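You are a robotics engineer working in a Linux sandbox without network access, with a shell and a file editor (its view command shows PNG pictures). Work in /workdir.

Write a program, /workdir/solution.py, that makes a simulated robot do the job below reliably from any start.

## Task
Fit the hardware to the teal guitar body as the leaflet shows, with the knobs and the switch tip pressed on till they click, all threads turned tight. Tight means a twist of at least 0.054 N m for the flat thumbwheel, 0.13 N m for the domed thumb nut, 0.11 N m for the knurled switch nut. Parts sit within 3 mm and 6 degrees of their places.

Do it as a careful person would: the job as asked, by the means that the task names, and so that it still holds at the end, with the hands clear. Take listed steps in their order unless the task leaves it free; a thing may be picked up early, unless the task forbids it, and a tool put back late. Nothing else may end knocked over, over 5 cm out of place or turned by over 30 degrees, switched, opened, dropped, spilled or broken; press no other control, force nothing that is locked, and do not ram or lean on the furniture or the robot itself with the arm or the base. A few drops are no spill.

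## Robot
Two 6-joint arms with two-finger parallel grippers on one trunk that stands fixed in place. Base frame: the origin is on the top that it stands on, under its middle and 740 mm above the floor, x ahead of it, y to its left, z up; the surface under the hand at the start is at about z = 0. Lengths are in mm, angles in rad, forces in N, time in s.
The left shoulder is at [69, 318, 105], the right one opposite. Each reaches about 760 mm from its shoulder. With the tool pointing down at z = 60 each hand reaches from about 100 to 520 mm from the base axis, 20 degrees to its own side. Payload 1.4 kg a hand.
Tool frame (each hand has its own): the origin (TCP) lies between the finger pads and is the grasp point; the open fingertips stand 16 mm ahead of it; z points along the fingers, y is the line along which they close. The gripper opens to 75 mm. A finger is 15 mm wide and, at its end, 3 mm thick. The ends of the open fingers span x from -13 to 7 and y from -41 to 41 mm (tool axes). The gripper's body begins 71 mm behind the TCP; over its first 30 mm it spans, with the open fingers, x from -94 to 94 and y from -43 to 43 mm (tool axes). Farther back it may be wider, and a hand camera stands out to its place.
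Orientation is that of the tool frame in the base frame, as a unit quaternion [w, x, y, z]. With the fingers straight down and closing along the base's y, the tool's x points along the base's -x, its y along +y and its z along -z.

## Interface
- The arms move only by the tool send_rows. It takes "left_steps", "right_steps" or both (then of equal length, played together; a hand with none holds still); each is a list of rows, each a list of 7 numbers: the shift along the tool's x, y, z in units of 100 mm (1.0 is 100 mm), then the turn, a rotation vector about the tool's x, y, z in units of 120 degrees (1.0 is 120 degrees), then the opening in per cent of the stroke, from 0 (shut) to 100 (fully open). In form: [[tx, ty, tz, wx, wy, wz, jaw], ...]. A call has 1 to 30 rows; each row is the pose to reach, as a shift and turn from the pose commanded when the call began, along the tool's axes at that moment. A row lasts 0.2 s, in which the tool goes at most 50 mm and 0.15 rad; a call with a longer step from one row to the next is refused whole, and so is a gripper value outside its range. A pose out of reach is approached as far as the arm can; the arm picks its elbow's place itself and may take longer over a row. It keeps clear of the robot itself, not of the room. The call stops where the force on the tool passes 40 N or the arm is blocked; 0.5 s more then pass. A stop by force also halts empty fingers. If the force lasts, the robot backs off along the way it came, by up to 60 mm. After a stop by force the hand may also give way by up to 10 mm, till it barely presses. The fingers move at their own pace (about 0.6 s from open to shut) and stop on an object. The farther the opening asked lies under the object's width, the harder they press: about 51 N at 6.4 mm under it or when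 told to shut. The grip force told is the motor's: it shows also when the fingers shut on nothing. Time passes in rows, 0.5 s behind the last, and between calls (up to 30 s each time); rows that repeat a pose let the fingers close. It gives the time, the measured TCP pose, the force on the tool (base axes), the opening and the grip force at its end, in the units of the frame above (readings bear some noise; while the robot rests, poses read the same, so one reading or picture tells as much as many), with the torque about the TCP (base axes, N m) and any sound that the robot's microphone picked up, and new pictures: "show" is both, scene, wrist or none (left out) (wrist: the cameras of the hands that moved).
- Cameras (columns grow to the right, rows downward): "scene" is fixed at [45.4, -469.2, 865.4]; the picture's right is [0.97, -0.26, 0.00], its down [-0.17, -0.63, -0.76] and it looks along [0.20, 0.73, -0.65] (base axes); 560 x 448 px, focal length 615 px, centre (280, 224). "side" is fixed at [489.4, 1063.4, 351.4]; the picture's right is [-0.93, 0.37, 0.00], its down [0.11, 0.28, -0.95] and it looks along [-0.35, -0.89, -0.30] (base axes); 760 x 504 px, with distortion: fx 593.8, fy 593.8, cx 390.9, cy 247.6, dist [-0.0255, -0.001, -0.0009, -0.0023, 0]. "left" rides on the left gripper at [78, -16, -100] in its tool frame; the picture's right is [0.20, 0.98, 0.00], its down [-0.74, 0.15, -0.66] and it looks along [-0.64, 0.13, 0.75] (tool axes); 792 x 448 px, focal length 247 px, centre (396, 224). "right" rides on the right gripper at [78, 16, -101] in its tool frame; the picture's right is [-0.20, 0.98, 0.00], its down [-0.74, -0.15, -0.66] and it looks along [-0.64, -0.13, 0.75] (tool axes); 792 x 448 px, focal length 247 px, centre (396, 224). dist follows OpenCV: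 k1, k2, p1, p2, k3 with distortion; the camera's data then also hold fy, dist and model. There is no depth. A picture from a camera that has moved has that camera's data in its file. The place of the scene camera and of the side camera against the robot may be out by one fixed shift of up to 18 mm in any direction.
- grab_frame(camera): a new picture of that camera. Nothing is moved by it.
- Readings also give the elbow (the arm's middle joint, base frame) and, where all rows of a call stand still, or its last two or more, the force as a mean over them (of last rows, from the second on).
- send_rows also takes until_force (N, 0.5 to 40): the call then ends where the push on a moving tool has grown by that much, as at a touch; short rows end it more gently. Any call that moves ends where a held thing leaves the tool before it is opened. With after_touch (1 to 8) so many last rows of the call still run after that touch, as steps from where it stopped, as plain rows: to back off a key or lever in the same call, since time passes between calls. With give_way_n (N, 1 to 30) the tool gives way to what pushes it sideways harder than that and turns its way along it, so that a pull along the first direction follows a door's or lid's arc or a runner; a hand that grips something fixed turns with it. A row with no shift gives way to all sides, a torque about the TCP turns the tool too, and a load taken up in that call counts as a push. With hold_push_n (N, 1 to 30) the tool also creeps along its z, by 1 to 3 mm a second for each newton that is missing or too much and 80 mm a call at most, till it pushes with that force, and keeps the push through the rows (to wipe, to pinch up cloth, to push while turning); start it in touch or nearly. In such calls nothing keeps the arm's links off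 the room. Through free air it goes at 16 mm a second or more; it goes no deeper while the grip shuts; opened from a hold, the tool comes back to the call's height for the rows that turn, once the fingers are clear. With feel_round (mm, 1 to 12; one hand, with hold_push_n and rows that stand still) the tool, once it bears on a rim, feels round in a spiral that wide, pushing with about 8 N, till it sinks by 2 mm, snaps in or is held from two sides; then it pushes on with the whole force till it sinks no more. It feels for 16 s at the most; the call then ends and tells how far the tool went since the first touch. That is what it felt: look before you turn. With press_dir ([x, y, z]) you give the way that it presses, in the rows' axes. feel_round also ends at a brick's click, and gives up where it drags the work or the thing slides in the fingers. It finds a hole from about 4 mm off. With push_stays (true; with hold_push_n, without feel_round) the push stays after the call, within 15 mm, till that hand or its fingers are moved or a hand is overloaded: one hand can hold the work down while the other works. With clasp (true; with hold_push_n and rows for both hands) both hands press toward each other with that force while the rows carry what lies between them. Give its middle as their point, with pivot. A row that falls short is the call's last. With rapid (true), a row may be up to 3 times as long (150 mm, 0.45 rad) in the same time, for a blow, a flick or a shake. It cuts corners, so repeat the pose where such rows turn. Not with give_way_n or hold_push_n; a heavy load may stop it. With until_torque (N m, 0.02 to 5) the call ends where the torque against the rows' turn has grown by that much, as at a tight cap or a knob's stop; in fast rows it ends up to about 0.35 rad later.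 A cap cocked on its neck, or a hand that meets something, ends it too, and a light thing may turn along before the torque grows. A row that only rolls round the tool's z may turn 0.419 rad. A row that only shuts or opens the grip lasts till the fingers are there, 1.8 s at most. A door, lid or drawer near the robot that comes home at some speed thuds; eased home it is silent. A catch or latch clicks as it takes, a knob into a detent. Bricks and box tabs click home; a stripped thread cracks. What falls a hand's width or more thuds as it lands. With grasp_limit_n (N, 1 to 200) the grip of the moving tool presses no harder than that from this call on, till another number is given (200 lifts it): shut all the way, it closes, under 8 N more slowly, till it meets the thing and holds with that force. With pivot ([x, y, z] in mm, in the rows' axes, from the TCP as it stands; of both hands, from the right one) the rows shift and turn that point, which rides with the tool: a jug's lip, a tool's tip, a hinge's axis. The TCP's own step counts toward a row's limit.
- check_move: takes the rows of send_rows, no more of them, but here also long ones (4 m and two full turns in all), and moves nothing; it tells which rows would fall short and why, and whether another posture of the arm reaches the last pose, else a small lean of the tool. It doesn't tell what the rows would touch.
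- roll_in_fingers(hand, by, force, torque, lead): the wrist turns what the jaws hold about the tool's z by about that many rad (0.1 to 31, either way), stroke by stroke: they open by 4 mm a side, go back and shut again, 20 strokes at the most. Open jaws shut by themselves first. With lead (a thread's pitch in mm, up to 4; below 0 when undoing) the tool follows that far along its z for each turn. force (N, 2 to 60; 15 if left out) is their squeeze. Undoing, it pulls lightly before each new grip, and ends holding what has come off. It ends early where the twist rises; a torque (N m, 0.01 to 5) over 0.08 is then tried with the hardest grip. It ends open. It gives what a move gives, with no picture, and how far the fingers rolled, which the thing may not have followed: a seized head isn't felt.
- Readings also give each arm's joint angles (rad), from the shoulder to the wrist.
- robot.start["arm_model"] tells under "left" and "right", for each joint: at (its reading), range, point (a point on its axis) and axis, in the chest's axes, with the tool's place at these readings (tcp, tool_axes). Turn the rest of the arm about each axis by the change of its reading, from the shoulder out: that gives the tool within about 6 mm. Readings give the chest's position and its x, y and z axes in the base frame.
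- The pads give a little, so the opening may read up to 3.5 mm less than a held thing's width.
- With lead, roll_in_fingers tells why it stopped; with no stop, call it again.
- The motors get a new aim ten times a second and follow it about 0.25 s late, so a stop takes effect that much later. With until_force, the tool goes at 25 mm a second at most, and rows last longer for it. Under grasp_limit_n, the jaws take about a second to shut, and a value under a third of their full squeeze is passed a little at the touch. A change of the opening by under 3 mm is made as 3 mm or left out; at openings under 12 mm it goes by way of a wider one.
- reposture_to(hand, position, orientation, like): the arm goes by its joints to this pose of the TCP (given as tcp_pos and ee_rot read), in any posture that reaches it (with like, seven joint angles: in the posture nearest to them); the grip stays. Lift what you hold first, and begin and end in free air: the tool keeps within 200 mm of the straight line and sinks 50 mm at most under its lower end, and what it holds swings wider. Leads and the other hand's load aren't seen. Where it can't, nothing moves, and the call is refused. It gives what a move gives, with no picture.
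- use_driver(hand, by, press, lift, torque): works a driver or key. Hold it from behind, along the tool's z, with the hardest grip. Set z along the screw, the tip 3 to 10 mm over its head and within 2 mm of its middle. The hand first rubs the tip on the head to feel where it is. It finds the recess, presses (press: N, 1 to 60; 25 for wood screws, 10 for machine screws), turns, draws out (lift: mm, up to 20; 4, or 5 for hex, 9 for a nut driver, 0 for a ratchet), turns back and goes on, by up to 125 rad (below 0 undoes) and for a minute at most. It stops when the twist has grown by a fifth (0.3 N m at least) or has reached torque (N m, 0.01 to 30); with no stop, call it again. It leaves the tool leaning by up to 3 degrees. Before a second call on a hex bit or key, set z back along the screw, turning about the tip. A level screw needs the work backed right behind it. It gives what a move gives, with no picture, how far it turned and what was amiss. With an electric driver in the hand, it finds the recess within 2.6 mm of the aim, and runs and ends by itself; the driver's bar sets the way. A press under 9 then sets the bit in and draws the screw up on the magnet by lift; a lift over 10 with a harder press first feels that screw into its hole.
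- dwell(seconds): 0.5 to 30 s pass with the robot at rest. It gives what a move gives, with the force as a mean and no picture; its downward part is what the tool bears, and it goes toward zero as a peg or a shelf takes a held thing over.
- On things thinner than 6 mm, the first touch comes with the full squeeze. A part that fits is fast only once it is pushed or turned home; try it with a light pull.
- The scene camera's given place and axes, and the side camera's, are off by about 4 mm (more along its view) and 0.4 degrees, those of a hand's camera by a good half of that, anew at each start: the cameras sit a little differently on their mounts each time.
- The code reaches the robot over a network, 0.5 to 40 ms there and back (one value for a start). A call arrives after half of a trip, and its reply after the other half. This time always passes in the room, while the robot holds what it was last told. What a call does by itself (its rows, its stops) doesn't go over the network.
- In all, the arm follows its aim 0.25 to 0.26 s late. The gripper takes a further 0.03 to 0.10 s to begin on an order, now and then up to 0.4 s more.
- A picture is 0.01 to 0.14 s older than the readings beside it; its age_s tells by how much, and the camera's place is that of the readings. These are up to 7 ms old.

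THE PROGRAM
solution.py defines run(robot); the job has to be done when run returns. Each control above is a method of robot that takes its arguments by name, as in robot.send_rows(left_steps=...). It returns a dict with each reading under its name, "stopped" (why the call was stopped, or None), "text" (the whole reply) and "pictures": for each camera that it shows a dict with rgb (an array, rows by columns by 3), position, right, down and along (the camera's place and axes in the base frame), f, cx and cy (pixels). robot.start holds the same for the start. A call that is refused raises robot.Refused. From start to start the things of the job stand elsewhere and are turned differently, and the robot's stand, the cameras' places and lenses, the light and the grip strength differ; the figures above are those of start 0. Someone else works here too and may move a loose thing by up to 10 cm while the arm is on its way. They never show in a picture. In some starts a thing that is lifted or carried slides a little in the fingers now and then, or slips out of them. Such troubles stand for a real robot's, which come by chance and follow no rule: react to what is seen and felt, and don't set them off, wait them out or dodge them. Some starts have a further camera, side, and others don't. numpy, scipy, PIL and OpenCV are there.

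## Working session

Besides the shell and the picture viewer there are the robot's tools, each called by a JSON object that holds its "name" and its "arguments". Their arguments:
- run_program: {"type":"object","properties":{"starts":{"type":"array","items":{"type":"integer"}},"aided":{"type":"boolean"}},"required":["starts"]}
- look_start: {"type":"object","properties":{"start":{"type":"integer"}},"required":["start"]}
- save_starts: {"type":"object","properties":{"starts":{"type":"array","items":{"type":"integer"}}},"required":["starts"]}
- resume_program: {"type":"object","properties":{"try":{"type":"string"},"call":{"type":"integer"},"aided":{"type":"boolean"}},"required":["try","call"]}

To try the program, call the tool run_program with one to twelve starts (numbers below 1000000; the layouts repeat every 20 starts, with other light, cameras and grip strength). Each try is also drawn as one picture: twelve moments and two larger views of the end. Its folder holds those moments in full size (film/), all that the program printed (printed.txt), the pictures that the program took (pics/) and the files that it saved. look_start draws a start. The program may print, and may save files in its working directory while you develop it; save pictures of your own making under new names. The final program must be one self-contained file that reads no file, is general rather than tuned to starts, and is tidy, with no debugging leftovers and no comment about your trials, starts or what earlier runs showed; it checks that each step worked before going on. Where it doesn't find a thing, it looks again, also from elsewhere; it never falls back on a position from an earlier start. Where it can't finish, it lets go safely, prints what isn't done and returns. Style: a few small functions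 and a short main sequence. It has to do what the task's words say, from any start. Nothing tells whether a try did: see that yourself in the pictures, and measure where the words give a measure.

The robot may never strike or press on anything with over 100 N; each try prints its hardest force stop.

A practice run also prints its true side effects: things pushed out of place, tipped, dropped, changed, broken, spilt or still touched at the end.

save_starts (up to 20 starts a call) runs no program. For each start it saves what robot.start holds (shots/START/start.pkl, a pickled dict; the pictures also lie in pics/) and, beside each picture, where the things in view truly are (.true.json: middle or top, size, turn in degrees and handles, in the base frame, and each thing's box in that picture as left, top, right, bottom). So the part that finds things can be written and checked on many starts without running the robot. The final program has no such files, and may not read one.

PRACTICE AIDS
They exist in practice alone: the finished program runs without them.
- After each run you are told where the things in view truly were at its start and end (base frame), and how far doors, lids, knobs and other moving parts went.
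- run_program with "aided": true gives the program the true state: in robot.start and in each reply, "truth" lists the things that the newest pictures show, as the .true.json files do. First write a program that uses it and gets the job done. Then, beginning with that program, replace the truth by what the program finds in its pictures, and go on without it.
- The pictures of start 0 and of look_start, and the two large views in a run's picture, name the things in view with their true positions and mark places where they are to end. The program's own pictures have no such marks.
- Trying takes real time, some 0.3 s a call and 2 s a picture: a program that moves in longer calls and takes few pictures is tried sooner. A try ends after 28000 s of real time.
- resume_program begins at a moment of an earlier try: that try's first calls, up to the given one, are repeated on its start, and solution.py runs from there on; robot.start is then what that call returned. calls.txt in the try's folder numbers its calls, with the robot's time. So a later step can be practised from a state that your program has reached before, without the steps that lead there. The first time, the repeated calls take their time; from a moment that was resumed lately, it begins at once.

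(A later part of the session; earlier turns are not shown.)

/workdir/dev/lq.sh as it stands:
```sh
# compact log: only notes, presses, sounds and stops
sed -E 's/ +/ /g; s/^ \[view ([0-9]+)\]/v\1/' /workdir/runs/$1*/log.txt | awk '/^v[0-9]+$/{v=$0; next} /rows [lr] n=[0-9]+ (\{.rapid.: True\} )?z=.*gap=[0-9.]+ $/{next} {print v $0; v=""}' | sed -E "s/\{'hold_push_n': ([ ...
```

```bash
cd /workdir/src; cat 30_vision.py 50_body.py; cat ../dev/dbg.py ../dev/e_mech.py ../dev/e_ag.py ../dev/sm.sh ../dev/rep.py
```

```text
# ------------------------------------------------------------------ fitting shapes to pictures

def teal(colour):
    return (colour[..., 1] - colour[..., 0]) / (colour[..., 1] + colour[..., 0] + 20)


def sample(image, pixels):
    grid = np.asarray(pixels, np.float32).reshape(-1, np.shape(pixels)[-2], 2)
    values = cv2.remap(image, grid, None, cv2.INTER_LINEAR, borderMode=cv2.BORDER_REPLICATE)
    return values.reshape(np.shape(pixels)[:-1] + image.shape[2:])


def tones(colour):
    """Brightness, warmth (red to blue) and greenness of colours, as logarithms."""
    mix = np.float32([[0.3, 0.5, 0.2], [1, 0, -1], [-0.5, 1, -0.5]])
    return np.log(colour + np.float32(12)) @ mix.T


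def grain(image, faint):
    """The direction of the edges in an image, as complex numbers of twice its angle and a size up to 1."""
    down, across = (cv2.Sobel(image, cv2.CV_32F, *order, scale=1 / 8).reshape(*image.shape[:2], -1)
                    for order in ((0, 1), (1, 0)))
    return ((across + 1j * down) ** 2).sum(2) / ((across ** 2 + down ** 2).sum(2) + faint ** 2)


def colour_grain(image):
    return grain(tones(image) * np.float32([1, 1.5, 1.5]), 0.025)


@dataclass
class Fit:
    pose: np.ndarray        # in the camera's frame
    weight: np.ndarray      # what the edges tell about a twist of that pose
    edges: int              # points of the outline that lie on an edge
    support: float          # their share of the visible outline


class View:
    """A picture of a hand camera, with the pose of the camera."""

    def __init__(self, picture, arm):
        self.image = cv2.GaussianBlur(picture['rgb'].astype(np.float32), (0, 0), 0.6)
        self.focal, self.centre = picture['f'], np.array([picture['cx'], picture['cy']]) - 0.5
        self.joints, self.gap, self.camera = arm.joints, arm.gap, arm.hand @ arm.mount
        self.hidden = np.zeros(self.image.shape[:2], np.uint8)
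        self.hidden[300:, 170:620] = 1
        self.hide(fingers(self.gap), inv(arm.mount))

    def grain(self):
        lines = colour_grain(self.image)
        return np.dstack([lines.real, lines.imag])

    def bench_tones(self):
        colours = tones(self.image[:200:4, ::4]).reshape(-1, 3)
        wooden = (colours[:, 1] > 0.1) & (colours[:, 2] < 0.1)
        return np.median(colours[wooden] if wooden.any() else colours, axis=0)

    def project(self, pose, points):
        points = apply(pose, points)
        return points[..., :2] / np.maximum(points[..., 2:], 5) * self.focal + self.centre

    def hull(self, pose, points):
        return cv2.convexHull(np.round(self.project(pose, points)).astype(np.int32))

    def hide(self, shape, pose):
        for solid in shape:
            cv2.fillConvexPoly(self.hidden, self.hull(pose, solid), 1)
            cv2.polylines(self.hidden, [self.hull(pose, solid)], True, 1, 5)

    def shows(self, pixels):
        inside = ((pixels > 3) & (pixels < np.array(self.hidden.shape[::-1]) - 4)).all(-1)
        column, row = np.moveaxis(np.where(inside[..., None], pixels + 0.5, 0).astype(int), -1, 0)
        return inside & (self.hidden[row, column] == 0)

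    def rim(self, pose):
        """Points at which the sight passes over the body's far edge, and their outward normals in the picture."""
        sides = np.roll(BODY_OUTLINE, -1, 0) - BODY_OUTLINE
        k, share = np.array([(k, at / length) for k, length in enumerate(norm(sides, axis=1))
                             for at in np.arange(1.5, length, 3)]).T
        along = np.c_[sides, 0 * sides[:, 0]][k.astype(int)]
        centres = np.c_[BODY_OUTLINE[k.astype(int)], 0 * k - BODY_ROUNDING - 0.25] + share[:, None] * along
        outward = np.cross(along, inv(pose)[:3, 3] - centres)
        outward /= norm(outward, axis=1)[:, None]
        points, normals = centres + BODY_ROUNDING * outward, outward @ pose[:2, :3].T
        far = (outward[:, 2] > 0.05) & (apply(pose, points)[:, 2] > 30)
        return np.c_[points, normals / norm(normals, axis=1)[:, None], 0 * k][far]

    def outline(self, shape, pose, screens=(), of_body=False):
        """Visible points on a shape's outlines, and their outward normals in the picture."""
        heights = np.full(self.hidden.shape, -1e3, np.float32)
        for solid in sorted([*shape, *screens], key=lambda points: points[:, 2].max()):
            if np.ptp(solid[:, 2]) > 0 and apply(pose, solid)[:, 2].min() > 10:
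                cv2.fillConvexPoly(heights, self.hull(pose, solid), solid[:, 2].max())
        found = [self.rim(pose) if of_body else np.zeros((0, 6))]
        for solid in shape:
            if apply(pose, solid)[:, 2].min() > 10:
                pixels = self.project(pose, solid)
                start = cv2.convexHull(pixels.astype(np.float32), returnPoints=False).ravel()
                end = np.roll(start, -1)
                side = pixels[end] - pixels[start]
                length = norm(side, axis=1) + 1e-9
                along = np.arange(1, min(length.sum(), 3000), 2.0)
                k = np.searchsorted(np.cumsum(length), along)
                share = 1 - (np.cumsum(length)[k] - along) / length[k]
                points = solid[start[k]] + share[:, None] * (solid[end[k]] - solid[start[k]])
                normals = side[k, ::-1] * [1, -1] / length[k, None]
                found.append(np.c_[points, normals, np.full(len(k), solid[:, 2].max())])
        points, normals, top = np.split(np.vstack(found), [3, 5], axis=1)
        pixels = self.project(pose, points)
        seen = np.flatnonzero(self.shows(pixels))
        outer, inner = (heights[tuple(np.round(pixels[seen] + step * normals[seen]).astype(int).T[::-1])]
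                        for step in (2.5, -1.5))
        seen = seen[(outer < points[seen, 2] + 0.5) & (inner < top[seen, 0] + 0.1)]
        return points[seen], normals[seen]

    def edges(self, pixels, normals, reach, on_teal):
        """How far along each normal the likeliest edge lies, and how strong it is."""
        steps = np.arange(-reach - 3, reach + 3.1, 0.5)
        line, across = pixels[:, None] + steps[:, None] * normals[:, None], normals[:, None, ::-1] * [1, -1]
        colours = sum(sample(self.image, line + side * across) for side in (-1, 0, 1)) / 3
        slope = norm(colours[:, 6:-4] - colours[:, 4:-6], axis=2)
        inner, outer, steps = colours[:, 1:-9], colours[:, 9:-1], steps[5:-5]
        strength = slope / np.sqrt(20 + (inner + outer).mean(2) / 2)
        inner, outer = teal(inner[on_teal]), teal(outer[on_teal])
        strength[on_teal] *= np.clip([(outer - inner) / 0.15, outer / 0.1 + 0.5, (0.12 - inner) / 0.1], 0, 1).prod(0)
        peaks = (slope[:, 1:-1] >= slope[:, 2:]) & (slope[:, 1:-1] > slope[:, :-2])
        strength = strength[:, 1:-1] * peaks * np.exp(-(steps[1:-1] / reach) ** 2)
        row, best = np.arange(len(pixels)), strength.argmax(1)
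        left, middle, right = (slope[row, best + k] for k in range(3))
        return steps[best + 1] + 0.25 * (left - right) / np.minimum(left - 2 * middle + right, -1e-6), strength[row, best]

    def fit(self, shape, guess, doubt, reaches=(4, 3, 2, 2), screens=(), of_body=False, start=None):
        """Move a shape from a guessed pose, no further than doubt suggests, onto the picture's edges."""
        pose = guess if start is None else start
        for reach in reaches:
            points, normals = self.outline(shape, pose, screens, of_body)
            if len(points) < 6:
                return Fit(pose, np.zeros((6, 6)), 0, 0.0)
            pixels = self.project(pose, points)
            offset, strength = self.edges(pixels, normals, reach, of_body & (points[:, 2] >= 0))
            goal, trust = (pixels * normals).sum(1) + offset, np.clip(strength / 0.6 - 0.5, 0, 1)
            for _ in range(3):
                seen = apply(pose, points)
                error = goal - (self.project(pose, points) * normals).sum(1)
                pull = np.c_[normals, -(normals * seen[:, :2]).sum(1) / seen[:, 2]] * self.focal / seen[:, 2:]
                pull = pull @ pose[:3, :3]
                slopes = np.c_[pull, np.cross(points, pull)]
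                weights = trust / (1 + (4 * error / reach) ** 2) / (reach / 2) ** 2
                weight = slopes.T @ (slopes * weights[:, None])
                away = untwist(inv(guess) @ pose) / doubt ** 2
                pose = pose @ twist(np.linalg.solve(weight + np.diag(doubt ** -2), slopes.T @ (weights * error) - away))
        hits = trust * (abs(error) < 0.9)
        return Fit(pose, weight, int(hits.sum()), hits.mean())

    def agreement(self, shape, pose, screens=()):
        """How well the picture's edges run along each point of a shape's outlines, from -1 to 1."""
        points, normals = self.outline(shape, pose, screens)
        if len(points) < 4:
            return np.zeros(1)
        pixels, expected = self.project(pose, points), (normals @ [1, -1j]) ** 2
        beside = [sample(self.grain, pixels + side * normals) @ [1, 1j] for side in (-0.5, 0.5)]
        return (beside * expected).real.max(0)

    def snap(self, kind, pose, xs, ys):
        """A part's pose, shifted within its own plane to where its outlines best match the picture."""
        points, normals = self.outline(kind.shape, pose)
        if len(points) < 4:
            return pose
        shifts = np.array(list(itertools.product(xs, ys, [0])))
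        pixels = self.project(pose, points + shifts[:, None])
        match = (sample(self.grain, pixels) @ [1, 1j] * (normals @ [1, -1j]) ** 2).real * self.shows(pixels)
        return pose @ shift(*shifts[match.mean(1).argmax()])

    def likeness(self, kind, pose):
        """How much a part at a pose looks like the picture, up to 1."""
        whole = self.agreement(kind.shape, pose).mean()
        return min(whole, self.agreement(kind.marks, pose, kind.solids).mean() + 0.25) if kind.marks else whole

    def from_above(self, plane, xs, ys):
        """The picture, redrawn on a grid in a plane; and where that is seen."""
        grid = np.stack(np.broadcast_arrays(xs[:, None], ys[None], 0), -1)
        pixels = self.project(inv(self.camera) @ plane, grid)
        return sample(self.image, pixels), self.shows(pixels)


# ------------------------------------------------------------------ the body, and calibration by it

def spot_body(view):
    """A rough pose of the body, from the shape of its teal top."""
    xs, ys = np.arange(0, 760, 2.0), np.arange(-560, 560, 2.0)
    colour, seen = view.from_above(shift(z=BODY_HEIGHT), xs, ys)
    top = (np.clip(teal(colour) / 0.1, -1, 1) * seen).astype(np.float32)
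    best = (-1, None)
    for yaw in range(-42, 43, 6):
        outlines = [np.round(outline[:, :2] @ turn(yaw)[1::-1, :2].T / 2 + 145).astype(np.int32)
                    for outline in (BODY_OUTLINE, *CAVITIES)]
        inside = cv2.fillPoly(np.zeros((291, 291), np.uint8), outlines, 1)
        bands = cv2.dilate(inside, np.ones((15, 15))) - cv2.erode(inside, np.ones((15, 15)))
        match = cv2.filter2D(top, -1, np.float32(bands * (2.0 * inside - 1) / bands.sum()))
        i, j = np.unravel_index(match.argmax(), match.shape)
        best = max(best, (match[i, j], shift(xs[i], ys[j], BODY_HEIGHT) @ turn(yaw)), key=lambda pair: pair[0])
    return best[1]


def fit_body(view, rough, screens=()):
    guess, doubt = inv(view.camera) @ rough, spread(15, 15, 15, 5, 5)
    first = view.fit(CAVITIES, guess, doubt, (12, 9, 7, 5, 4), [*PEGS, *screens], True)
    return view.fit(CAVITIES + PEGS, guess, doubt, (4, 3, 3, 2, 2), screens, True, first.pose)


def seat_camera(arm, views):
    """Find where the camera sits on the hand, from the fingers in its pictures."""
    mounts, guess, doubt = [], inv(arm.mount), spread(3, 3, 3, 0.01, 0.01)
    for view in views:
        masked, view.hidden = view.hidden, np.zeros_like(view.hidden)
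        view.hidden[270:] = 1
        fits = [view.fit(fingers(view.gap), guess, doubt, (8, 6, 4, 3, 2, 2), start=guess @ shift(x, y))
                for x in span(3, 3) for y in span(6, 3)]
        mounts.append(inv(max(fits, key=lambda fit: fit.edges).pose)[:3, 3])
        view.hidden = masked
    arm.mount[:3, 3] = np.median(mounts, axis=0)


def calibrate(arms, sights, body):
    """Find the arms' errors and the body's pose, from (arm, view, fit) of the body."""
    def unpack(values):
        for arm, errors in zip(arms, values[4:].reshape(len(arms), -1)):
            arm.errors = errors * LIKELY_ERRORS
        return shift(values[0], values[1], BODY_HEIGHT + values[2]) @ turn(values[3])

    def misfits(values):
        placed = unpack(values)
        return np.array([scale @ untwist(inv(fit.pose) @ inv(arm.hand_at(view.joints) @ arm.mount) @ placed)
                         for (arm, view, fit), scale in zip(sights, scales)])

    play = np.diag(spread(0.7, 0.7, 0.7, 0.2, 0.2) ** 2)
    scales = [inv(np.linalg.cholesky(play + inv(fit.weight + 1e-6 * np.eye(6)))) for _, _, fit in sights]
    values = np.r_[body[:2, 3], 0, bearing(body[:3, 0]), np.zeros(len(arms) * len(LIKELY_ERRORS))]
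    prior = np.r_[0, 0, 1, 0, np.ones(len(values) - 4)]
    for tolerance in (1000, 30, 8, 4):
        misfit = misfits(values)
        slopes = np.array([(misfits(values + step) - misfit).ravel() * 100 for step in np.eye(len(values)) / 100])
        weights = np.repeat(1 / (1 + (norm(misfit, axis=1) / tolerance) ** 2), 6)
        weighed = slopes * weights
        values -= np.linalg.solve(weighed @ slopes.T + np.diag(prior), weighed @ misfit.ravel() + prior * values)
    return unpack(values)


def look_from(arm, radius, out, roll, stoop=0):
    """A view from some distance and direction from the arm's foot; stooping, the camera looks down more steeply."""
    place = shift(*arm.foot, TRAVEL_HEIGHT + 10 - stoop) @ turn(out) @ shift(radius)
    arm.travel(arm.aloft(place @ turn(roll) @ leant(-stoop)))
    return arm.look()


def sight_body(view):
    fit = fit_body(view, spot_body(view))
    return fit if fit.support > 0.6 and fit.edges > 200 else None


def find_body(arms):
    """Look for the body with one hand after the other, and return its rough pose."""
    for out, arm in itertools.product((-40, -10, -65), arms):
        view = look_from(arm, 270, out * np.sign(arm.foot[1]), 0)
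        fit = sight_body(view)
        if fit:
            return view.camera @ fit.pose
    raise Trouble('the teal body was not found')


def study_body(arms, body):
    """Look at the body from several sides with each hand, and calibrate the arms by it."""
    sights = []
    for arm in arms:
        middle, views = apply(body, [-10, -10, 0])[:2] - arm.foot, []
        for roll, back in ((-95, 30), (-50, 40), (0, 130), (0, 20), (50, 40), (95, 30)):
            place = middle - apply(turn(bearing(middle) + roll), [back, 0, 0])[:2]
            views.append(look_from(arm, min(norm(place), 460), bearing(place), roll))
        seat_camera(arm, views)
        fits = [(arm, view, sight_body(view)) for view in views]
        sights += [sight for sight in fits if sight[2]]
    return calibrate(arms, sights, body)
# ---- debug harness
import pickle, time, traceback, os, glob
np.set_printoptions(precision=2, suppress=True, linewidth=200)
_log = open('log.txt', 'w', buffering=1)
_n = [0]
def log(*a): print(*a, file=_log)
_view_init = View.__init__
def _vi(self, picture, arm):
    _view_init(self, picture, arm); _n[0] += 1; self.n = _n[0]
    cv2.imwrite(f'v{self.n:03d}.png', picture['rgb'][:, :, ::-1], [cv2.IMWRITE_PNG_COMPRESSION, 1])
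    pickle.dump(dict(side=arm.side, joints=arm.joints, gap=arm.gap, hand=arm.hand, mount=arm.mount.copy(), truth=_truth[0], call=_calls[0], load=arm.load and (arm.load.kind.name, arm.load.pose.copy()), opening=arm.opening), open(f'v{self.n:03d}.pkl', 'wb'))
    log(f'  [view {self.n}]')
View.__init__ = _vi
_calls = [0]; _truth = [None]; _cpu = [time.process_time()]
class Spy:
    def __init__(s, robot): s._r = robot; s.start = robot.start; s.Refused = robot.Refused
    def __getattr__(s, name):
        f = getattr(s._r, name)
        def call(**k):
            cpu = time.process_time() - _cpu[0]; r = f(**k); _calls[0] += 1; _cpu[0] = time.process_time(); _truth[0] = r.get('truth')
            if cpu > 0.7: log('  cpu %.1f' % cpu)
            if name not in ('grab_frame', 'check_move'):
                side = k.get('hand') or ('left' if 'left_steps' in k else 'right' if 'right_steps' in k else 'left')
                opts = {a: b for a, b in k.items() if not a.endswith('_steps') and a not in ('press_dir', 'hand')}
                known = ('time_s', 'left_', 'right_', 'chest', 'left joints', 'right joints', 'truth')
                extra = ' | '.join(l for l in r['text'].split('\n') if l and not l.startswith(known) and not l.startswith('stops so far'))
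                log(f"  #{_calls[0]} t={r['time_s']} {name.replace('send_rows', 'rows')} {side[0]} n={len(k.get(side + '_steps', []))} {opts or ''} z={r[side + '_tcp_pos'][2]} Fz={r[side + '_contact_force'][2]} gap={r[side + '_finger_gap']} {extra.replace('; the commanded pose is now the measured one', '')}")
            return r
        return call
def show(T): return untwist(T) * [1, 1, 1, 57.296, 57.296, 57.296]
def checkpoint(bench, step):
    P = lambda parts: [(p.kind.name, p.pose, p.score) for p in parts]
    arms = [{k: v for k, v in a.__dict__.items() if k not in ('robot', 'partner', 'reply')} | {'load': a.load and P([a.load])} for a in bench.arms]
    pickle.dump(dict(body=bench.body, leaflet=bench.leaflet, loose=P(bench.loose), fitted=P(bench.fitted), ground=bench.ground, extra=(LEAFLET.index(step),), arms=arms), open(f'ck{_calls[0]:04d}.pkl', 'wb'))
    if step is LEAFLET[0] and not any(a.load for a in bench.arms):
        for p in bench.loose: log(p.kind.name, show(p.pose), p.score)
    log('CHECKPOINT', _calls[0], LEAFLET.index(step), step.kind.name, 'held' if any(a.load for a in bench.arms) else '')
def restore(robot, name, call):
    d = glob.glob(f'/workdir/runs/{name}*')[0]; s = pickle.load(open(f'{d}/ck{call:04d}.pkl', 'rb')); KN = {k.name: k for k in KINDS}
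    for f in ('start.pkl', 'cal.pkl'): open(f, 'wb').write(open(f'{d}/{f}', 'rb').read())
    P = lambda parts: [Part(KN[n], p, sc) for n, p, sc in parts]
    arms = []
    for state in s['arms']:
        a = Arm.__new__(Arm); a.__dict__.update(dict(table=0.0, load=None, clicked=False) | {k: v for k, v in state.items() if k != 'berth'}); a.robot, a.reply = robot, robot.start; arms.append(a)
        a.load = a.load and P(a.load)[0]
    arms[0].partner, arms[1].partner = arms[::-1]; _calls[0] = call
    return Bench(arms, s['body'], s.get('leaflet', s['body'] @ shift(168, 335, -BODY_HEIGHT)), P(s['loose']), P(s['fitted']), s.get('ground', [p[1][:2, 3] for p in s['loose']])), s['extra'][0]
def calibrated(bench):
    robot = bench.arms[0].robot; log('body', show(bench.body))
    pickle.dump({k: v for k, v in robot.start.items() if k != 'pictures'} | {'pictures': {s: robot.start['pictures'][s] for s in ('left', 'right')}}, open('start.pkl', 'wb'))
    pickle.dump((bench.body, [(a.errors, a.mount) for a in bench.arms], _n[0]), open('cal.pkl', 'wb'))
_run = run
def run(robot):
    try: _run(Spy(robot))
    except Exception: log(traceback.format_exc()); print('CRASH')
import collections
def run(robot):
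    raw = robot; robot = Spy(robot)
    bench, k = restore(robot, '050_start213', 713)
    part = find(bench, TIP); print(show(part.pose), [show(a.hand) for a in bench.arms])
    texts = []
    cm = raw.check_move
    class R2(Spy):
        def check_move(s, **k):
            r = cm(**k); texts.append(r['text']); return r
    for a in bench.arms: a.robot = R2(raw)
    out = []
    for arm in bench.arms:
        arm.get_ready(opening_for(TIP)); arm.partner.park()
        way = arm.to_robot(part.pose) if norm(part.place - arm.foot) < 400 else part.place - arm.foot
        for back, aside in itertools.product(span(48, 12), span(36, 12)):
            for cost, hand in grips(bench, arm, part, [(back, aside)]):
                if hand[:2, 2] @ way > 0: continue
                n = len(texts); b = arm.berth(hand)
                roll = (bearing((hand @ inv(turn(aside, (1, 0, 0)) @ leant(back)))[:3, 0]) - bearing(part.place - arm.foot) + 180) % 360 - 180
                out.append((arm.side, back, aside, round(roll), cost + tilt(hand), b, texts[-1] if len(texts) > n else 'ik'))
    pickle.dump(out, open('/tmp/ag.pkl', 'wb'))
# summary of a run
bash /workdir/dev/lq.sh $1 > /tmp/$1.txt
python3 - /tmp/$1.txt <<'P'
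import sys,re
L=open(sys.argv[1]).read().split('\n');out=[];last=None
for i,l in enumerate(L):
    if l.startswith('CHECKPOINT') and 'held' not in l: out.append('\n%d:%s'%(i+1,l[11:].strip()))
    elif 'TROUBLE' in l: out.append('[%d %s]'%(i+1,l[l.index('TROUBLE')+8:][:60]))
    elif l.startswith(' AT'):
        x=re.findall(r'-?\d+\.?\d*',l);out.append('AT(%.1f %.1f %.1f)'%tuple(map(float,x[2:5])))
    elif l.startswith(' pull'):
        x=re.findall(r'-?\d+\.?\d*',l);out.append('pull(%s>%s)'%(x[2],x[5]))
    elif l.startswith(' arm '): out.append(l[5]+l.split()[-1])
    elif l.startswith(' turned') and float(l.split()[1])<30: out.append('tight@%.0f'%float(l.split()[2]))
    elif l.startswith(' sits'):
        x=[float(t) for t in re.findall(r'-?\d+\.?\d*',l+L[i+1])];n=len(x)//2;out.append('sits %.2f@%.1f'%max(zip(x[:n],x[n:])))
    elif 'heard' in l: out.append(re.search(r'heard: *(\w+)',l).group(1))
    elif 'landed False' in l: out.append('noland')
    elif 'BODY' in l: out.append('BODY')
    elif 'dropped' in l: out.append(l[:100])
    elif 'Error' in l or 'Lost' in l: out.append(l[:100])
    elif 'moved [' in l:
        x=[float(t) for t in re.findall(r'-?\d+\.?\d*',l[l.index('moved'):])];out.append('.' if x[0]**2+x[1]**2<100 else 'moved%.0f,%.0f'%(x[0],x[1]))
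print(*out)
P
from sol import *
from sheet import sheet
import pickle,glob,time,sys,re
np.set_printoptions(precision=2,suppress=True,linewidth=200)
def show(T): return untwist(T)*[1,1,1,57.296,57.296,57.296]
class Rob: pass
class Run:
    def __init__(s,name):
        s.dir=glob.glob(f'../runs/{name}*')[0];r=Rob();r.start=pickle.load(open(s.dir+'/start.pkl','rb'));s.arms={h:Arm(r,h) for h in('left','right')}
        try:
            s.body,cal,s.ncal=pickle.load(open(s.dir+'/cal.pkl','rb'))
            for a,(e,m) in zip(s.arms.values(),cal):a.errors,a.mount=e,m
        except FileNotFoundError: pass
        s.n=len(glob.glob(s.dir+'/v*.png'))
    def view(s,k,asrun=False):
        d=pickle.load(open(f'{s.dir}/v{k:03d}.pkl','rb'));a=s.arms[d['side']];j=np.zeros(7);j[JOINTS]=d['joints']
        a.reply={a.side+'_joint angles':j,a.side+'_finger_gap':d['gap']}
        rgb=cv2.imread(f'{s.dir}/v{k:03d}.png')[:,:,::-1];v=View(dict(rgb=rgb,f=247.4,cx=396,cy=224),a);v.rgb=rgb;v.arm=a;v.d=d;return v
def canvas(v,s=1,gamma=1):return cv2.resize(np.ascontiguousarray((255*(v.rgb[:,:,::-1]/255.)**gamma).astype(np.uint8)),None,fx=s,fy=s,interpolation=cv2.INTER_CUBIC)
def dots(im,v,shape,T,s=1,col=(0,0,255),screens=(),body=False):
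    P,n=v.outline(shape,T,screens,body)
    for u in (v.project(T,P)+.5)*s-.5: cv2.circle(im,tuple(np.round(u*16).astype(int)),8 if s<3 else 14,col,-1,cv2.LINE_AA,4)
import json
NAMES={'open black pickup':'black pickup','cream pickup ring':'ring','covered gold pickup':'gold pickup','saddle bridge':'bridge','tailpiece':'tailpiece','jack plate':'jack plate','cream switch washer':'washer','flat thumbwheel':'thumbwheel','domed thumb nut':'domed nut','black knob':'black knob','orange knob':'orange knob'}
def truth(start):
    out={}
    for f in glob.glob(f'../shots/{start%20}/pics/*.true.json'):
        for t in json.load(open(f))['things']:
            if t['name'] in NAMES: out[(t['name'],*t['centre'])]=(NAMES[t['name']],shift(*t['centre'][:2])@turn(t['yaw']+(90 if t['size'][1]>t['size'][0]+5 else 0)),t['size'][2])
    return list(out.values())
SURV=[f'012_start{s}' for s in(21,22,24,25,27,28,29,30)]+['011_start3','011_start6']
def startof(R):return int(R.dir.split('start')[-1])
```

```bash
cd /workdir/dev; for s in 218 212 227; do echo == $s; bash sm.sh 050_start$s | tail -4 | cut -c1-900; done; grep -n "CHECKPOINT" ../runs/050_start218/log.txt | tail -4
```

```text
== 218
494:808 11 switch tip r0 . AT(0.2 -0.1 23.8) snap sits 0.67@17.4 
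525:842 12 domed nut r0 . . AT(0.2 0.6 20.3) pull(19.86>19.89) tight@2064 sits 0.70@15.1 
605:979 13 domed nut r0 . AT(0.8 0.1 20.4) pull(19.82>19.89) tight@2066 sits 0.83@15.5 
683:1079 14 orange knob l0 . AT(-0.4 0.1 6.9) sits 0.96@0.6 [718 the orange knob is not home] l0 snap sits 0.98@0.9 sits 0.98@0.8 [743 the orange knob is not home] l0 sits 0.96@0.8 sits 0.98@0.9 [767 the orange knob is not home] l0 sits 0.96@0.9 sits 0.98@0.7 [791 the orange knob is not home] l0 sits 0.96@0.7 sits 0.98@0.7 [815 the orange knob is not home] l0 sits 0.97@0.8 sits 0.98@0.8 [839 the orange knob is not home] l0 sits 0.96@0.9 sits 0.98@0.8 [863 the orange knob is not home] l0 sits 0.97@0.8 sits 0.98@0.9 [887 the orange knob is not home] l0 sits 0.96@0.8 sits 0.98@0.9 [911 the orange knob is not home] l0 sits 0.96@0.8 sits 0.97@0.9 [935 the orange knob is not home] l0 sits 0.96@0.8 sits 0.98@0.8 [959 the orange knob is not home] l0 sits 0.96@0.8 sits 0.98@0.8 [983 the orange knob is not home]
== 212
598:1051 12 domed nut l0 . AT(0.3 -0.2 20.6) pull(19.78>19.87) tight@2072 sits 0.84@15.8 
678:1158 13 domed nut r0 . . AT(0.5 -0.4 20.9) pull(20.27>20.33) tight@2067 sits 0.83@15.2 
759:1316 14 orange knob l0 . AT(0.0 -0.4 6.4) snap sits 0.95@1.1 
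792:1352 15 orange knob l0 . AT(0.7 -0.2 7.4) sits 0.95@1.1 [829 the orange knob is not home] l0 snap sits 0.97@0.4 sits 0.96@1.2 [854 the orange knob is not home] l0 sits 0.97@0.6 sits 0.96@1.2 [879 the orange knob is not home] l0 sits 0.97@0.1 sits 0.96@1.2 [904 the orange knob is not home] l0 sits 0.97@0.4 sits 0.95@1.3 [929 the orange knob is not home] l0 sits 0.96@0.5 sits 0.96@1.1 [954 the orange knob is not home] l0 sits 0.97@0.4 sits 0.97@1.1 [979 the orange knob is not home] l0 sits 0.96@0.6 sits 0.96@1.3 [1004 the orange knob is not home] l0 sits 0.95@0.4 sits 0.97@1.0 [1029 the orange knob is not home] l0 sits 0.96@0.5 sits 0.95@1.2 [1054 the orange knob is not home] l0 sits 0.96@0.4 sits 0.96@0.9 [1079 the orange knob is not home] l0 sits 0.97@0.4 sits 0.97@1.2 [1104 the orange knob is not home]
== 227
681:1081 14 orange knob l0 . AT(-0.5 -0.2 4.6) snap sits 0.94@1.2 
714:1117 15 orange knob l0 . AT(0.2 -0.3 4.7) snap sits 0.96@1.8 
743:1155 16 black knob l0 . AT(-0.4 -0.5 4.9) snap sits 0.91@1.3 
772:1188 17 black knob l0 . BODY [791 the body is not seen clearly] l0 . AT(-0.3 -1.7 12.5) AT(0.0 -0.3 5.8) snap BODY [833 the body is not seen clearly] l0 sits 0.95@2.5 sits 0.93@1.2 [857 the black knob is not home] l0 sits 0.93@2.5 sits 0.91@1.5 [881 the black knob is not home] l0 sits 0.93@2.5 sits 0.93@1.6 [905 the black knob is not home] l0 sits 0.94@2.5 sits 0.92@1.8 [929 the black knob is not home] l0 sits 0.94@2.5 sits 0.90@1.4 [953 the black knob is not home] l0 sits 0.94@2.6 sits 0.91@1.2 [977 the black knob is not home] l0 sits 0.95@2.2 sits 0.92@1.6 [1001 the black knob is not home] l0 sits 0.93@2.4 sits 0.91@1.7 [1025 the black knob is not home] l0 sits 0.94@2.4 sits 0.92@1.7 [1049 the black knob is not home] l0 sits 0.94@2.5 sits 0.92@1.5 [1073 the black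 knob is not home]
1411:CHECKPOINT 979 13 domed nut 
1431:CHECKPOINT 995 13 domed nut held
1573:CHECKPOINT 1079 14 orange knob 
1593:CHECKPOINT 1094 14 orange knob held
```

```bash
cd /workdir/dev; sed -n '1593,1690p' ../runs/050_start218/log.txt | cut -c1-220; echo; n=$(grep -n "CHECKPOINT.*15 orange knob held" ../runs/050_start212/log.txt | cut -d: -f1); sed -n "$((n+15)),$((n+85))p" ../runs/050_start212/log.txt | cut -c1-220
```

```text
CHECKPOINT 1094 14 orange knob held
    ease 0.16532341174909582 48
  #1095 t=1384.0 rows l n=4  z=125.0 Fz=-2.2 gap=23.0 
  #1096 t=1387.5 rows l n=15  z=129.3 Fz=-2.2 gap=23.0 
  [view 222]
    body [ 341.46 -139.25   43.93    0.13    0.09   -0.95] edges 275 sup 0.92
    held [ 0.39  0.02 -0.04] [ 0.35  0.02 -0.04 -0.   -0.05 -0.  ] like 0.95 sup 0.89
  #1098 t=1388.7 rows l n=2  z=101.8 Fz=1.6 gap=23.0 
  #1099 t=1389.6 rows l n=2  z=89.6 Fz=0.7 gap=23.0 
  #1100 t=1390.9 rows l n=4  z=81.9 Fz=2.2 gap=23.0 
  [view 223]
    body [ 342.05 -138.93   44.51    0.11    0.05   -0.9 ] edges 176 sup 0.86
    held [ 0.35  0.02 -0.04] [ 0.28 -0.01 -0.04 -0.   -0.05 -0.  ] like 0.89 sup 0.89
  #1102 t=1392.4 rows l n=4  z=77.4 Fz=0.9 gap=23.0 
  [view 224]
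    body [ 342.25 -139.39   44.94    0.18    0.04   -0.95] edges 157 sup 0.88
    held [ 0.35  0.02 -0.04] [ 0.25 -0.01 -0.04 -0.   -0.05 -0.  ] like 0.93 sup 0.84
  #1104 t=1393.6 rows l n=3  z=74.2 Fz=-1.4 gap=23.0 
    off [-0.4   0.83 -0.09 -0.17 -0.35 -0.21]
  #1105 t=1395.0 rows l n=4 {'hold_push_n': 4} z=66.1 Fz=0.9 gap=23.0 
  [view 225]
    body [ 340.6  -140.13   44.47    0.13    0.11   -1.  ] edges 146 sup 0.90
    AT [0. 0.] [-0.42  0.11  6.86]
  #1107 t=1396.2 rows l n=3 {'hold_push_n': 5} z=61.4 Fz=3.9 gap=23.0 
    at [ 0.25 -0.34  1.71]
  #1108 t=1397.9 rows l n=6 {'hold_push_n': 9} z=60.9 Fz=5.8 gap=23.0 
    at 46.37647566733566 [ 1.7 -0.8  5.8]
  #1109 t=1399.6 rows l n=6 {'hold_push_n': 15} z=59.8 Fz=11.9 gap=23.0 
    at 45.24930241981814 [ 2.   0.3 11.9]
  #1110 t=1401.3 rows l n=6 {'hold_push_n': 22} z=58.8 Fz=18.2 gap=23.0 
    at 44.72981502595103 [ 0.9  2.8 18.2]
  #1111 t=1403.0 rows l n=6 {'hold_push_n': 30} z=56.9 Fz=25.8 gap=23.0 
    at 42.691840313750035 [-0.8  5.  25.8]
  #1112 t=1404.8 rows l n=6 {'hold_push_n': 30} z=54.5 Fz=28.9 gap=23.0 
    at 40.0037339796202 [ 0.5  4.2 28.9]
  #1113 t=1406.1 rows l n=4  z=50.6 Fz=29.8 gap=23.0 
  #1114 t=1407.2 rows l n=3 {'hold_push_n': 2} z=57.4 Fz=18.8 gap=23.0 
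  #1115 t=1408.1 rows l n=1  z=57.9 Fz=19.9 gap=33.0 
  #1116 t=1408.9 rows l n=1  z=59.1 Fz=7.3 gap=33.0 
  [view 226]
    body [ 341.05 -140.02   43.11    0.35    0.03   -1.05] edges 159 sup 0.86
    sits [[ 0.96  0.96  0.64  0.18  0.12  0.25]
 [ 0.36  0.58  5.04 10.32 11.47 13.85]]
TROUBLE the orange knob is not home
    arm left 0
  #1118 t=1410.2 rows l n=2  z=96.5 Fz=-1.0 gap=33.0 heard: snap
  #1119 t=1411.2 rows l n=2  z=122.4 Fz=-3.0 gap=33.0 
  [view 227]
    body [ 342.44 -139.19   45.54    0.16   -0.14   -0.89] edges 259 sup 0.94
    sits [[ 0.97  0.98  0.74  0.6   0.3   0.21]
 [ 0.6   0.89  5.79  6.98 11.05 15.52]]
  #1121 t=1415.1 rows l n=15  z=126.5 Fz=0.8 gap=0.0 
  [view 228]
    body [ 341.76 -139.61   44.98   -0.11    0.07   -0.92] edges 236 sup 0.75
  #1123 t=1416.2 rows l n=1  z=117.5 Fz=1.4 gap=0.0 
  #1124 t=1417.1 rows l n=2  z=104.6 Fz=1.2 gap=0.0 
  #1125 t=1418.5 rows l n=4  z=99.2 Fz=0.5 gap=0.0 
  [view 229]
    body [ 343.5  -138.34   45.37   -0.13    0.02   -0.68] edges 229 sup 0.73
  #1127 t=1419.9 rows l n=4  z=94.6 Fz=0.9 gap=0.0 
  [view 230]
    body [ 343.22 -138.78   45.65   -0.13   -0.01   -0.81] edges 240 sup 0.73
  #1129 t=1421.1 rows l n=3  z=90.7 Fz=-0.4 gap=0.0 
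    off [ 0.56 -0.49 -0.1  -0.02 -0.15 -0.12]
  #1130 t=1423.4 rows l n=9 {'hold_push_n': 8} z=76.5 Fz=6.6 gap=0.0 
  #1131 t=1425.2 rows l n=6 {'hold_push_n': 9} z=76.0 Fz=7.0 gap=0.0 
    at 61.98616515621035 [ 0.7 -1.7  7. ]
  #1132 t=1426.9 rows l n=6 {'hold_push_n': 15} z=75.0 Fz=9.9 gap=0.0 
    at 61.20740459834796 [-2.1  3.2  9.9]
  #1133 t=1428.6 rows l n=6 {'hold_push_n': 22} z=74.0 Fz=18.5 gap=0.0 
    at 60.656682103613825 [-0.9  2.5 18.5]
  #1134 t=1430.3 rows l n=6 {'hold_push_n': 30} z=73.1 Fz=24.6 gap=0.0 
    at 59.41525635219076 [-2.6  4.4 24.6]
  #1135 t=1432.0 rows l n=6 {'hold_push_n': 30} z=68.7 Fz=27.9 gap=0.0 
    at 54.95175645793264 [-3.4  6.6 27.9]
  #1136 t=1433.3 rows l n=4  z=67.0 Fz=28.9 gap=0.0 
  #1137 t=1434.5 rows l n=3 {'hold_push_n': 2} z=73.3 Fz=21.6 gap=0.0 
  #1138 t=1435.2 rows l n=1  z=73.3 Fz=20.5 gap=0.0 
  #1139 t=1436.0 rows l n=1  z=75.1 Fz=6.8 gap=0.0 
  [view 231]
    body [ 342.08 -139.05   43.31    0.11    0.11   -0.76] edges 283 sup 0.80
    sits [[ 0.98  0.98  0.44  0.28  0.29  0.27]
 [ 0.67  0.79  4.91  8.46 11.67 11.99]]
TROUBLE the orange knob is not home
  #1141 t=1437.1 rows l n=1  z=75.0 Fz=8.8 gap=10.1 
  #1142 t=1437.8 rows l n=1  z=80.3 Fz=0.2 gap=10.1 
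    arm left 0
  #1143 t=1438.8 rows l n=1  z=115.2 Fz=-2.6 gap=10.1 
  #1144 t=1442.3 rows l n=15  z=122.4 Fz=-1.0 gap=10.1 
  [view 232]
    body [ 343.9  -138.02   44.46    0.23   -0.14   -0.66] edges 273 sup 0.93
    sits [[ 0.96  0.96  0.75  0.57  0.28  0.23]
 [ 0.55  0.83  5.49  7.11 10.93 15.37]]
  #1146 t=1446.3 rows l n=15  z=126.2 Fz=-2.8 gap=0.0 
  [view 233]
    body [ 343.28 -138.41   44.7     0.04   -0.04   -0.77] edges 235 sup 0.75
  #1148 t=1447.3 rows l n=1  z=117.7 Fz=0.7 gap=0.0 
  #1149 t=1448.2 rows l n=2  z=103.4 Fz=-0.9 gap=0.0 

    body [ 333.53 -134.68   46.86   -0.41   -0.42    0.43] edges 270 sup 0.81
    held [-1.21  0.27 -0.07] [-1.06  0.26 -0.07 -0.   -0.37 -0.  ] like 0.96 sup 0.97
  #1377 t=1703.8 rows l n=3  z=82.9 Fz=0.0 gap=22.3 
    off [-0.21  0.18  0.66 -0.08  0.23 -0.37]
  #1378 t=1705.1 rows l n=4 {'hold_push_n': 4} z=74.3 Fz=-0.5 gap=22.3 
  [view 328]
    body [ 332.65 -134.64   45.39   -0.19   -0.26    0.35] edges 249 sup 0.79
    AT [0. 0.] [ 0.74 -0.22  7.43]
  #1380 t=1706.3 rows l n=3 {'hold_push_n': 5} z=69.7 Fz=2.5 gap=22.3 
    at [ 0.16 -1.09  3.45]
  #1381 t=1707.4 rows l n=3 {'hold_push_n': 5} z=69.4 Fz=6.3 gap=22.3 
    at [ 0.23 -1.28  2.96]
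  #1382 t=1709.1 rows l n=6 {'hold_push_n': 9} z=69.3 Fz=7.3 gap=22.3 
    at 47.255348822781784 [ 0.5 -2.2  7.3]
  #1383 t=1710.9 rows l n=6 {'hold_push_n': 15} z=68.1 Fz=13.6 gap=22.2 
    at 46.63272929521507 [-0.9 -1.7 13.6]
  #1384 t=1712.6 rows l n=6 {'hold_push_n': 22} z=67.0 Fz=16.5 gap=22.2 
    at 45.27300680005106 [-3.9  2.7 16.5]
  #1385 t=1714.3 rows l n=6 {'hold_push_n': 30} z=65.0 Fz=25.2 gap=22.3 
    at 43.57897848568084 [-3.8  2.8 25.2]
  #1386 t=1716.0 rows l n=6 {'hold_push_n': 30} z=61.2 Fz=26.6 gap=22.3 
    at 39.13858673588575 [-7.1  6.5 26.6]
  #1387 t=1717.3 rows l n=4  z=59.6 Fz=30.8 gap=22.3 
  #1388 t=1718.4 rows l n=3 {'hold_push_n': 2} z=65.4 Fz=19.4 gap=22.3 
  #1389 t=1719.3 rows l n=1  z=66.6 Fz=20.3 gap=32.5 
  #1390 t=1720.1 rows l n=1  z=67.8 Fz=7.6 gap=32.2 
  [view 329]
    body [ 332.45 -134.61   43.19    0.2     0.09    0.37] edges 254 sup 0.78
    sits [[ 0.95  0.95  0.46  0.29  0.24  0.33]
 [ 0.95  1.12  5.59  8.98 10.98 15.2 ]]
TROUBLE the orange knob is not home
    arm left 0
  #1392 t=1721.4 rows l n=2  z=112.6 Fz=-1.2 gap=32.2 heard: snap
  #1393 t=1728.0 rows l n=30  z=127.0 Fz=-2.2 gap=32.2 
  [view 330]
    body [ 334.48 -135.28   44.52    0.06   -0.4     0.26] edges 174 sup 0.85
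    sits [[ 0.97  0.97  0.73  0.42  0.3   0.27]
 [ 0.06  0.36  5.08  8.49 10.35 14.93]]
  #1395 t=1731.8 rows l n=15  z=132.4 Fz=2.2 gap=0.0 
  [view 331]
    body [ 332.54 -136.8    44.58   -0.33   -0.24   -0.13] edges 242 sup 0.77
  #1397 t=1732.8 rows l n=1  z=121.9 Fz=2.6 gap=0.0 
  #1398 t=1733.7 rows l n=2  z=114.3 Fz=0.4 gap=0.0 
  #1399 t=1735.0 rows l n=4  z=105.5 Fz=0.0 gap=0.0 
  [view 332]
    body [ 332.61 -135.85   45.76   -0.39   -0.12    0.28] edges 251 sup 0.78
  #1401 t=1736.5 rows l n=4  z=102.1 Fz=-0.7 gap=0.0 
  [view 333]
    body [ 332.41 -135.77   45.06   -0.31   -0.07    0.32] edges 242 sup 0.74
  #1403 t=1737.7 rows l n=3  z=99.8 Fz=0.5 gap=0.0 
    off [ 0.53  2.11  2.24  0.07 -0.04  0.41]
  #1404 t=1740.0 rows l n=9 {'hold_push_n': 8} z=84.2 Fz=6.4 gap=0.0 
  #1405 t=1741.7 rows l n=6 {'hold_push_n': 9} z=83.8 Fz=6.2 gap=0.0 
    at 61.910606429833116 [-0.5 -0.6  6.2]
  #1406 t=1743.4 rows l n=6 {'hold_push_n': 15} z=83.0 Fz=13.0 gap=0.0 
    at 60.479710575747845 [-0.2  0.4 13. ]
  #1407 t=1745.1 rows l n=6 {'hold_push_n': 22} z=82.4 Fz=19.6 gap=0.0 
    at 59.57498963797039 [-0.9  1.2 19.6]
  #1408 t=1746.9 rows l n=6 {'hold_push_n': 30} z=81.4 Fz=25.3 gap=0.0 
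    at 58.82276661789964 [-3.6  4.6 25.3]
  #1409 t=1748.6 rows l n=6 {'hold_push_n': 30} z=78.0 Fz=28.0 gap=0.0 
    at 55.90335959692123 [-3.2  5.4 28. ]
  #1410 t=1750.1 rows l n=5  z=76.0 Fz=30.4 gap=0.0 
  #1411 t=1751.2 rows l n=3 {'hold_push_n': 2} z=81.8 Fz=19.9 gap=0.0 
  #1412 t=1751.9 rows l n=1  z=81.6 Fz=20.4 gap=0.0 
  #1413 t=1752.7 rows l n=1  z=84.0 Fz=6.7 gap=0.0 
  [view 334]
    body [ 329.5  -137.08   43.57   -0.27    0.11    0.09] edges 259 sup 0.77
    sits [[ 0.96  0.96  0.59  0.26  0.4   0.44]
 [ 1.02  1.22  4.84  8.07 11.71 13.14]]
TROUBLE the orange knob is not home
```

```bash
cd /workdir/dev; for s in 214 216 219; do grep -h -A4 "heard: snap" ../runs/050_start$s/log.txt | cut -c1-150 | head -24; echo; done
```

```text
  #910 t=1114.8 rows r n=6 {'hold_push_n': 15} z=74.2 Fz=12.6 gap=8.7 heard: snap
    at 57.269769530150384 [-1.1  0.5 12.6]
  #911 t=1115.9 rows r n=3 {'hold_push_n': 2} z=74.7 Fz=7.4 gap=8.7 
  #912 t=1116.8 rows r n=1  z=70.5 Fz=2.9 gap=19.8 
  #913 t=1117.6 rows r n=1  z=92.3 Fz=-2.2 gap=19.8 
--
  #1148 t=1443.3 rows l n=6 {'hold_push_n': 30} z=63.9 Fz=24.1 gap=22.6 heard: snap
    at 42.07750527461759 [ 0.5  5.4 24.1]
  #1149 t=1444.4 rows l n=3 {'hold_push_n': 2} z=65.3 Fz=14.9 gap=22.6 
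  #1150 t=1445.6 rows l n=1  z=68.2 Fz=2.2 gap=32.5 
  #1151 t=1446.3 rows l n=1  z=66.2 Fz=4.7 gap=32.5 
--
  #1188 t=1484.7 rows l n=6 {'hold_push_n': 30} z=61.2 Fz=24.3 gap=22.6 heard: snap
    at 43.157153707543145 [-5.   2.8 24.3]
  #1189 t=1485.8 rows l n=3 {'hold_push_n': 2} z=61.8 Fz=14.7 gap=22.6 
  #1190 t=1486.7 rows l n=1  z=62.8 Fz=14.0 gap=32.5 
  #1191 t=1487.5 rows l n=1  z=64.1 Fz=2.1 gap=32.5 
--
  #1225 t=1527.4 rows l n=6 {'hold_push_n': 30} z=63.4 Fz=27.0 gap=22.9 heard: snap
    at 42.72899297979342 [ 0.6  6.1 27. ]
  #1226 t=1528.5 rows l n=3 {'hold_push_n': 2} z=64.5 Fz=14.3 gap=22.6 
  #1227 t=1529.7 rows l n=1  z=67.2 Fz=-0.4 gap=32.5 
  #1228 t=1530.5 rows l n=1  z=65.4 Fz=0.0 gap=32.9 
--

  #642 t=794.3 rows r n=6 {'hold_push_n': 9} z=78.0 Fz=6.1 gap=8.7 heard: snap
    at 59.011928460119464 [3.8 1.3 6.1]
  #643 t=795.4 rows r n=3 {'hold_push_n': 2} z=78.0 Fz=5.3 gap=8.7 
  #644 t=796.7 rows r n=1  z=78.4 Fz=0.3 gap=19.8 
  #645 t=797.5 rows r n=1  z=100.5 Fz=-2.4 gap=19.8 
--
  #879 t=1112.1 rows l n=6 {'hold_push_n': 22} z=61.0 Fz=20.4 gap=22.2 heard: snap
    at 44.56221621494129 [ 2.2  3.8 20.4]
  #880 t=1113.2 rows l n=3 {'hold_push_n': 2} z=62.0 Fz=10.3 gap=22.2 
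  #881 t=1114.2 rows l n=1  z=61.6 Fz=10.4 gap=32.3 
  #882 t=1114.9 rows l n=1  z=77.3 Fz=-2.0 gap=32.1 
--
  #914 t=1148.4 rows l n=6 {'hold_push_n': 30} z=57.6 Fz=27.6 gap=22.6 heard: snap
    at 40.653464286584466 [ 0.   5.8 27.6]
  #915 t=1149.5 rows l n=3 {'hold_push_n': 2} z=61.4 Fz=13.3 gap=22.6 
  #916 t=1150.4 rows l n=1  z=60.8 Fz=10.7 gap=32.7 
  #917 t=1151.2 rows l n=1  z=76.0 Fz=-1.5 gap=32.7 
--
  #966 t=1198.4 rows l n=6 {'hold_push_n': 22} z=61.0 Fz=19.8 gap=22.2 heard: snap
    at 44.544866145489195 [ 2.3  0.3 19.8]
  #967 t=1199.5 rows l n=3 {'hold_push_n': 2} z=61.4 Fz=8.3 gap=22.2 
  #968 t=1200.5 rows l n=1  z=61.0 Fz=8.4 gap=32.3 
  #969 t=1201.3 rows l n=1  z=77.6 Fz=-1.8 gap=32.3 
--

  #659 t=802.4 rows l n=6 {'hold_push_n': 9} z=71.6 Fz=6.7 gap=8.7 heard: snap
    at 60.59954270094602 [0.8 0.3 6.7]
  #660 t=803.5 rows l n=3 {'hold_push_n': 2} z=71.7 Fz=3.7 gap=8.7 
  #661 t=804.4 rows l n=1  z=67.1 Fz=3.2 gap=19.7 
  #662 t=805.2 rows l n=1  z=91.5 Fz=-1.1 gap=19.7 
--
  #886 t=1108.8 rows l n=6 {'hold_push_n': 22} z=60.6 Fz=22.4 gap=22.3 heard: snap
    at 44.91242771106926 [ 0.3 -1.6 22.4]
  #887 t=1109.9 rows l n=3 {'hold_push_n': 2} z=61.0 Fz=8.7 gap=22.3 
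  #888 t=1110.9 rows l n=1  z=60.1 Fz=9.1 gap=32.3 
  #889 t=1111.7 rows l n=1  z=78.2 Fz=-1.4 gap=32.3 
--
  #919 t=1143.9 rows l n=6 {'hold_push_n': 15} z=60.5 Fz=14.2 gap=22.5 heard: snap
    at 45.140195561793924 [ 1.  -3.2 14.2]
  #920 t=1145.0 rows l n=3 {'hold_push_n': 2} z=60.7 Fz=8.0 gap=22.5 
  #921 t=1146.0 rows l n=1  z=59.8 Fz=7.5 gap=32.5 
  #922 t=1146.7 rows l n=1  z=81.0 Fz=-1.8 gap=32.5 
--
  #952 t=1177.2 rows l n=6 {'hold_push_n': 15} z=60.3 Fz=14.6 gap=22.8 heard: snap
    at 44.73584270700718 [ 1.8  0.  14.6]
  #953 t=1178.3 rows l n=3 {'hold_push_n': 2} z=60.6 Fz=6.9 gap=22.8 
  #954 t=1179.3 rows l n=1  z=59.6 Fz=6.7 gap=32.7 
  #955 t=1180.0 rows l n=1  z=82.3 Fz=-2.3 gap=32.8 
--
```

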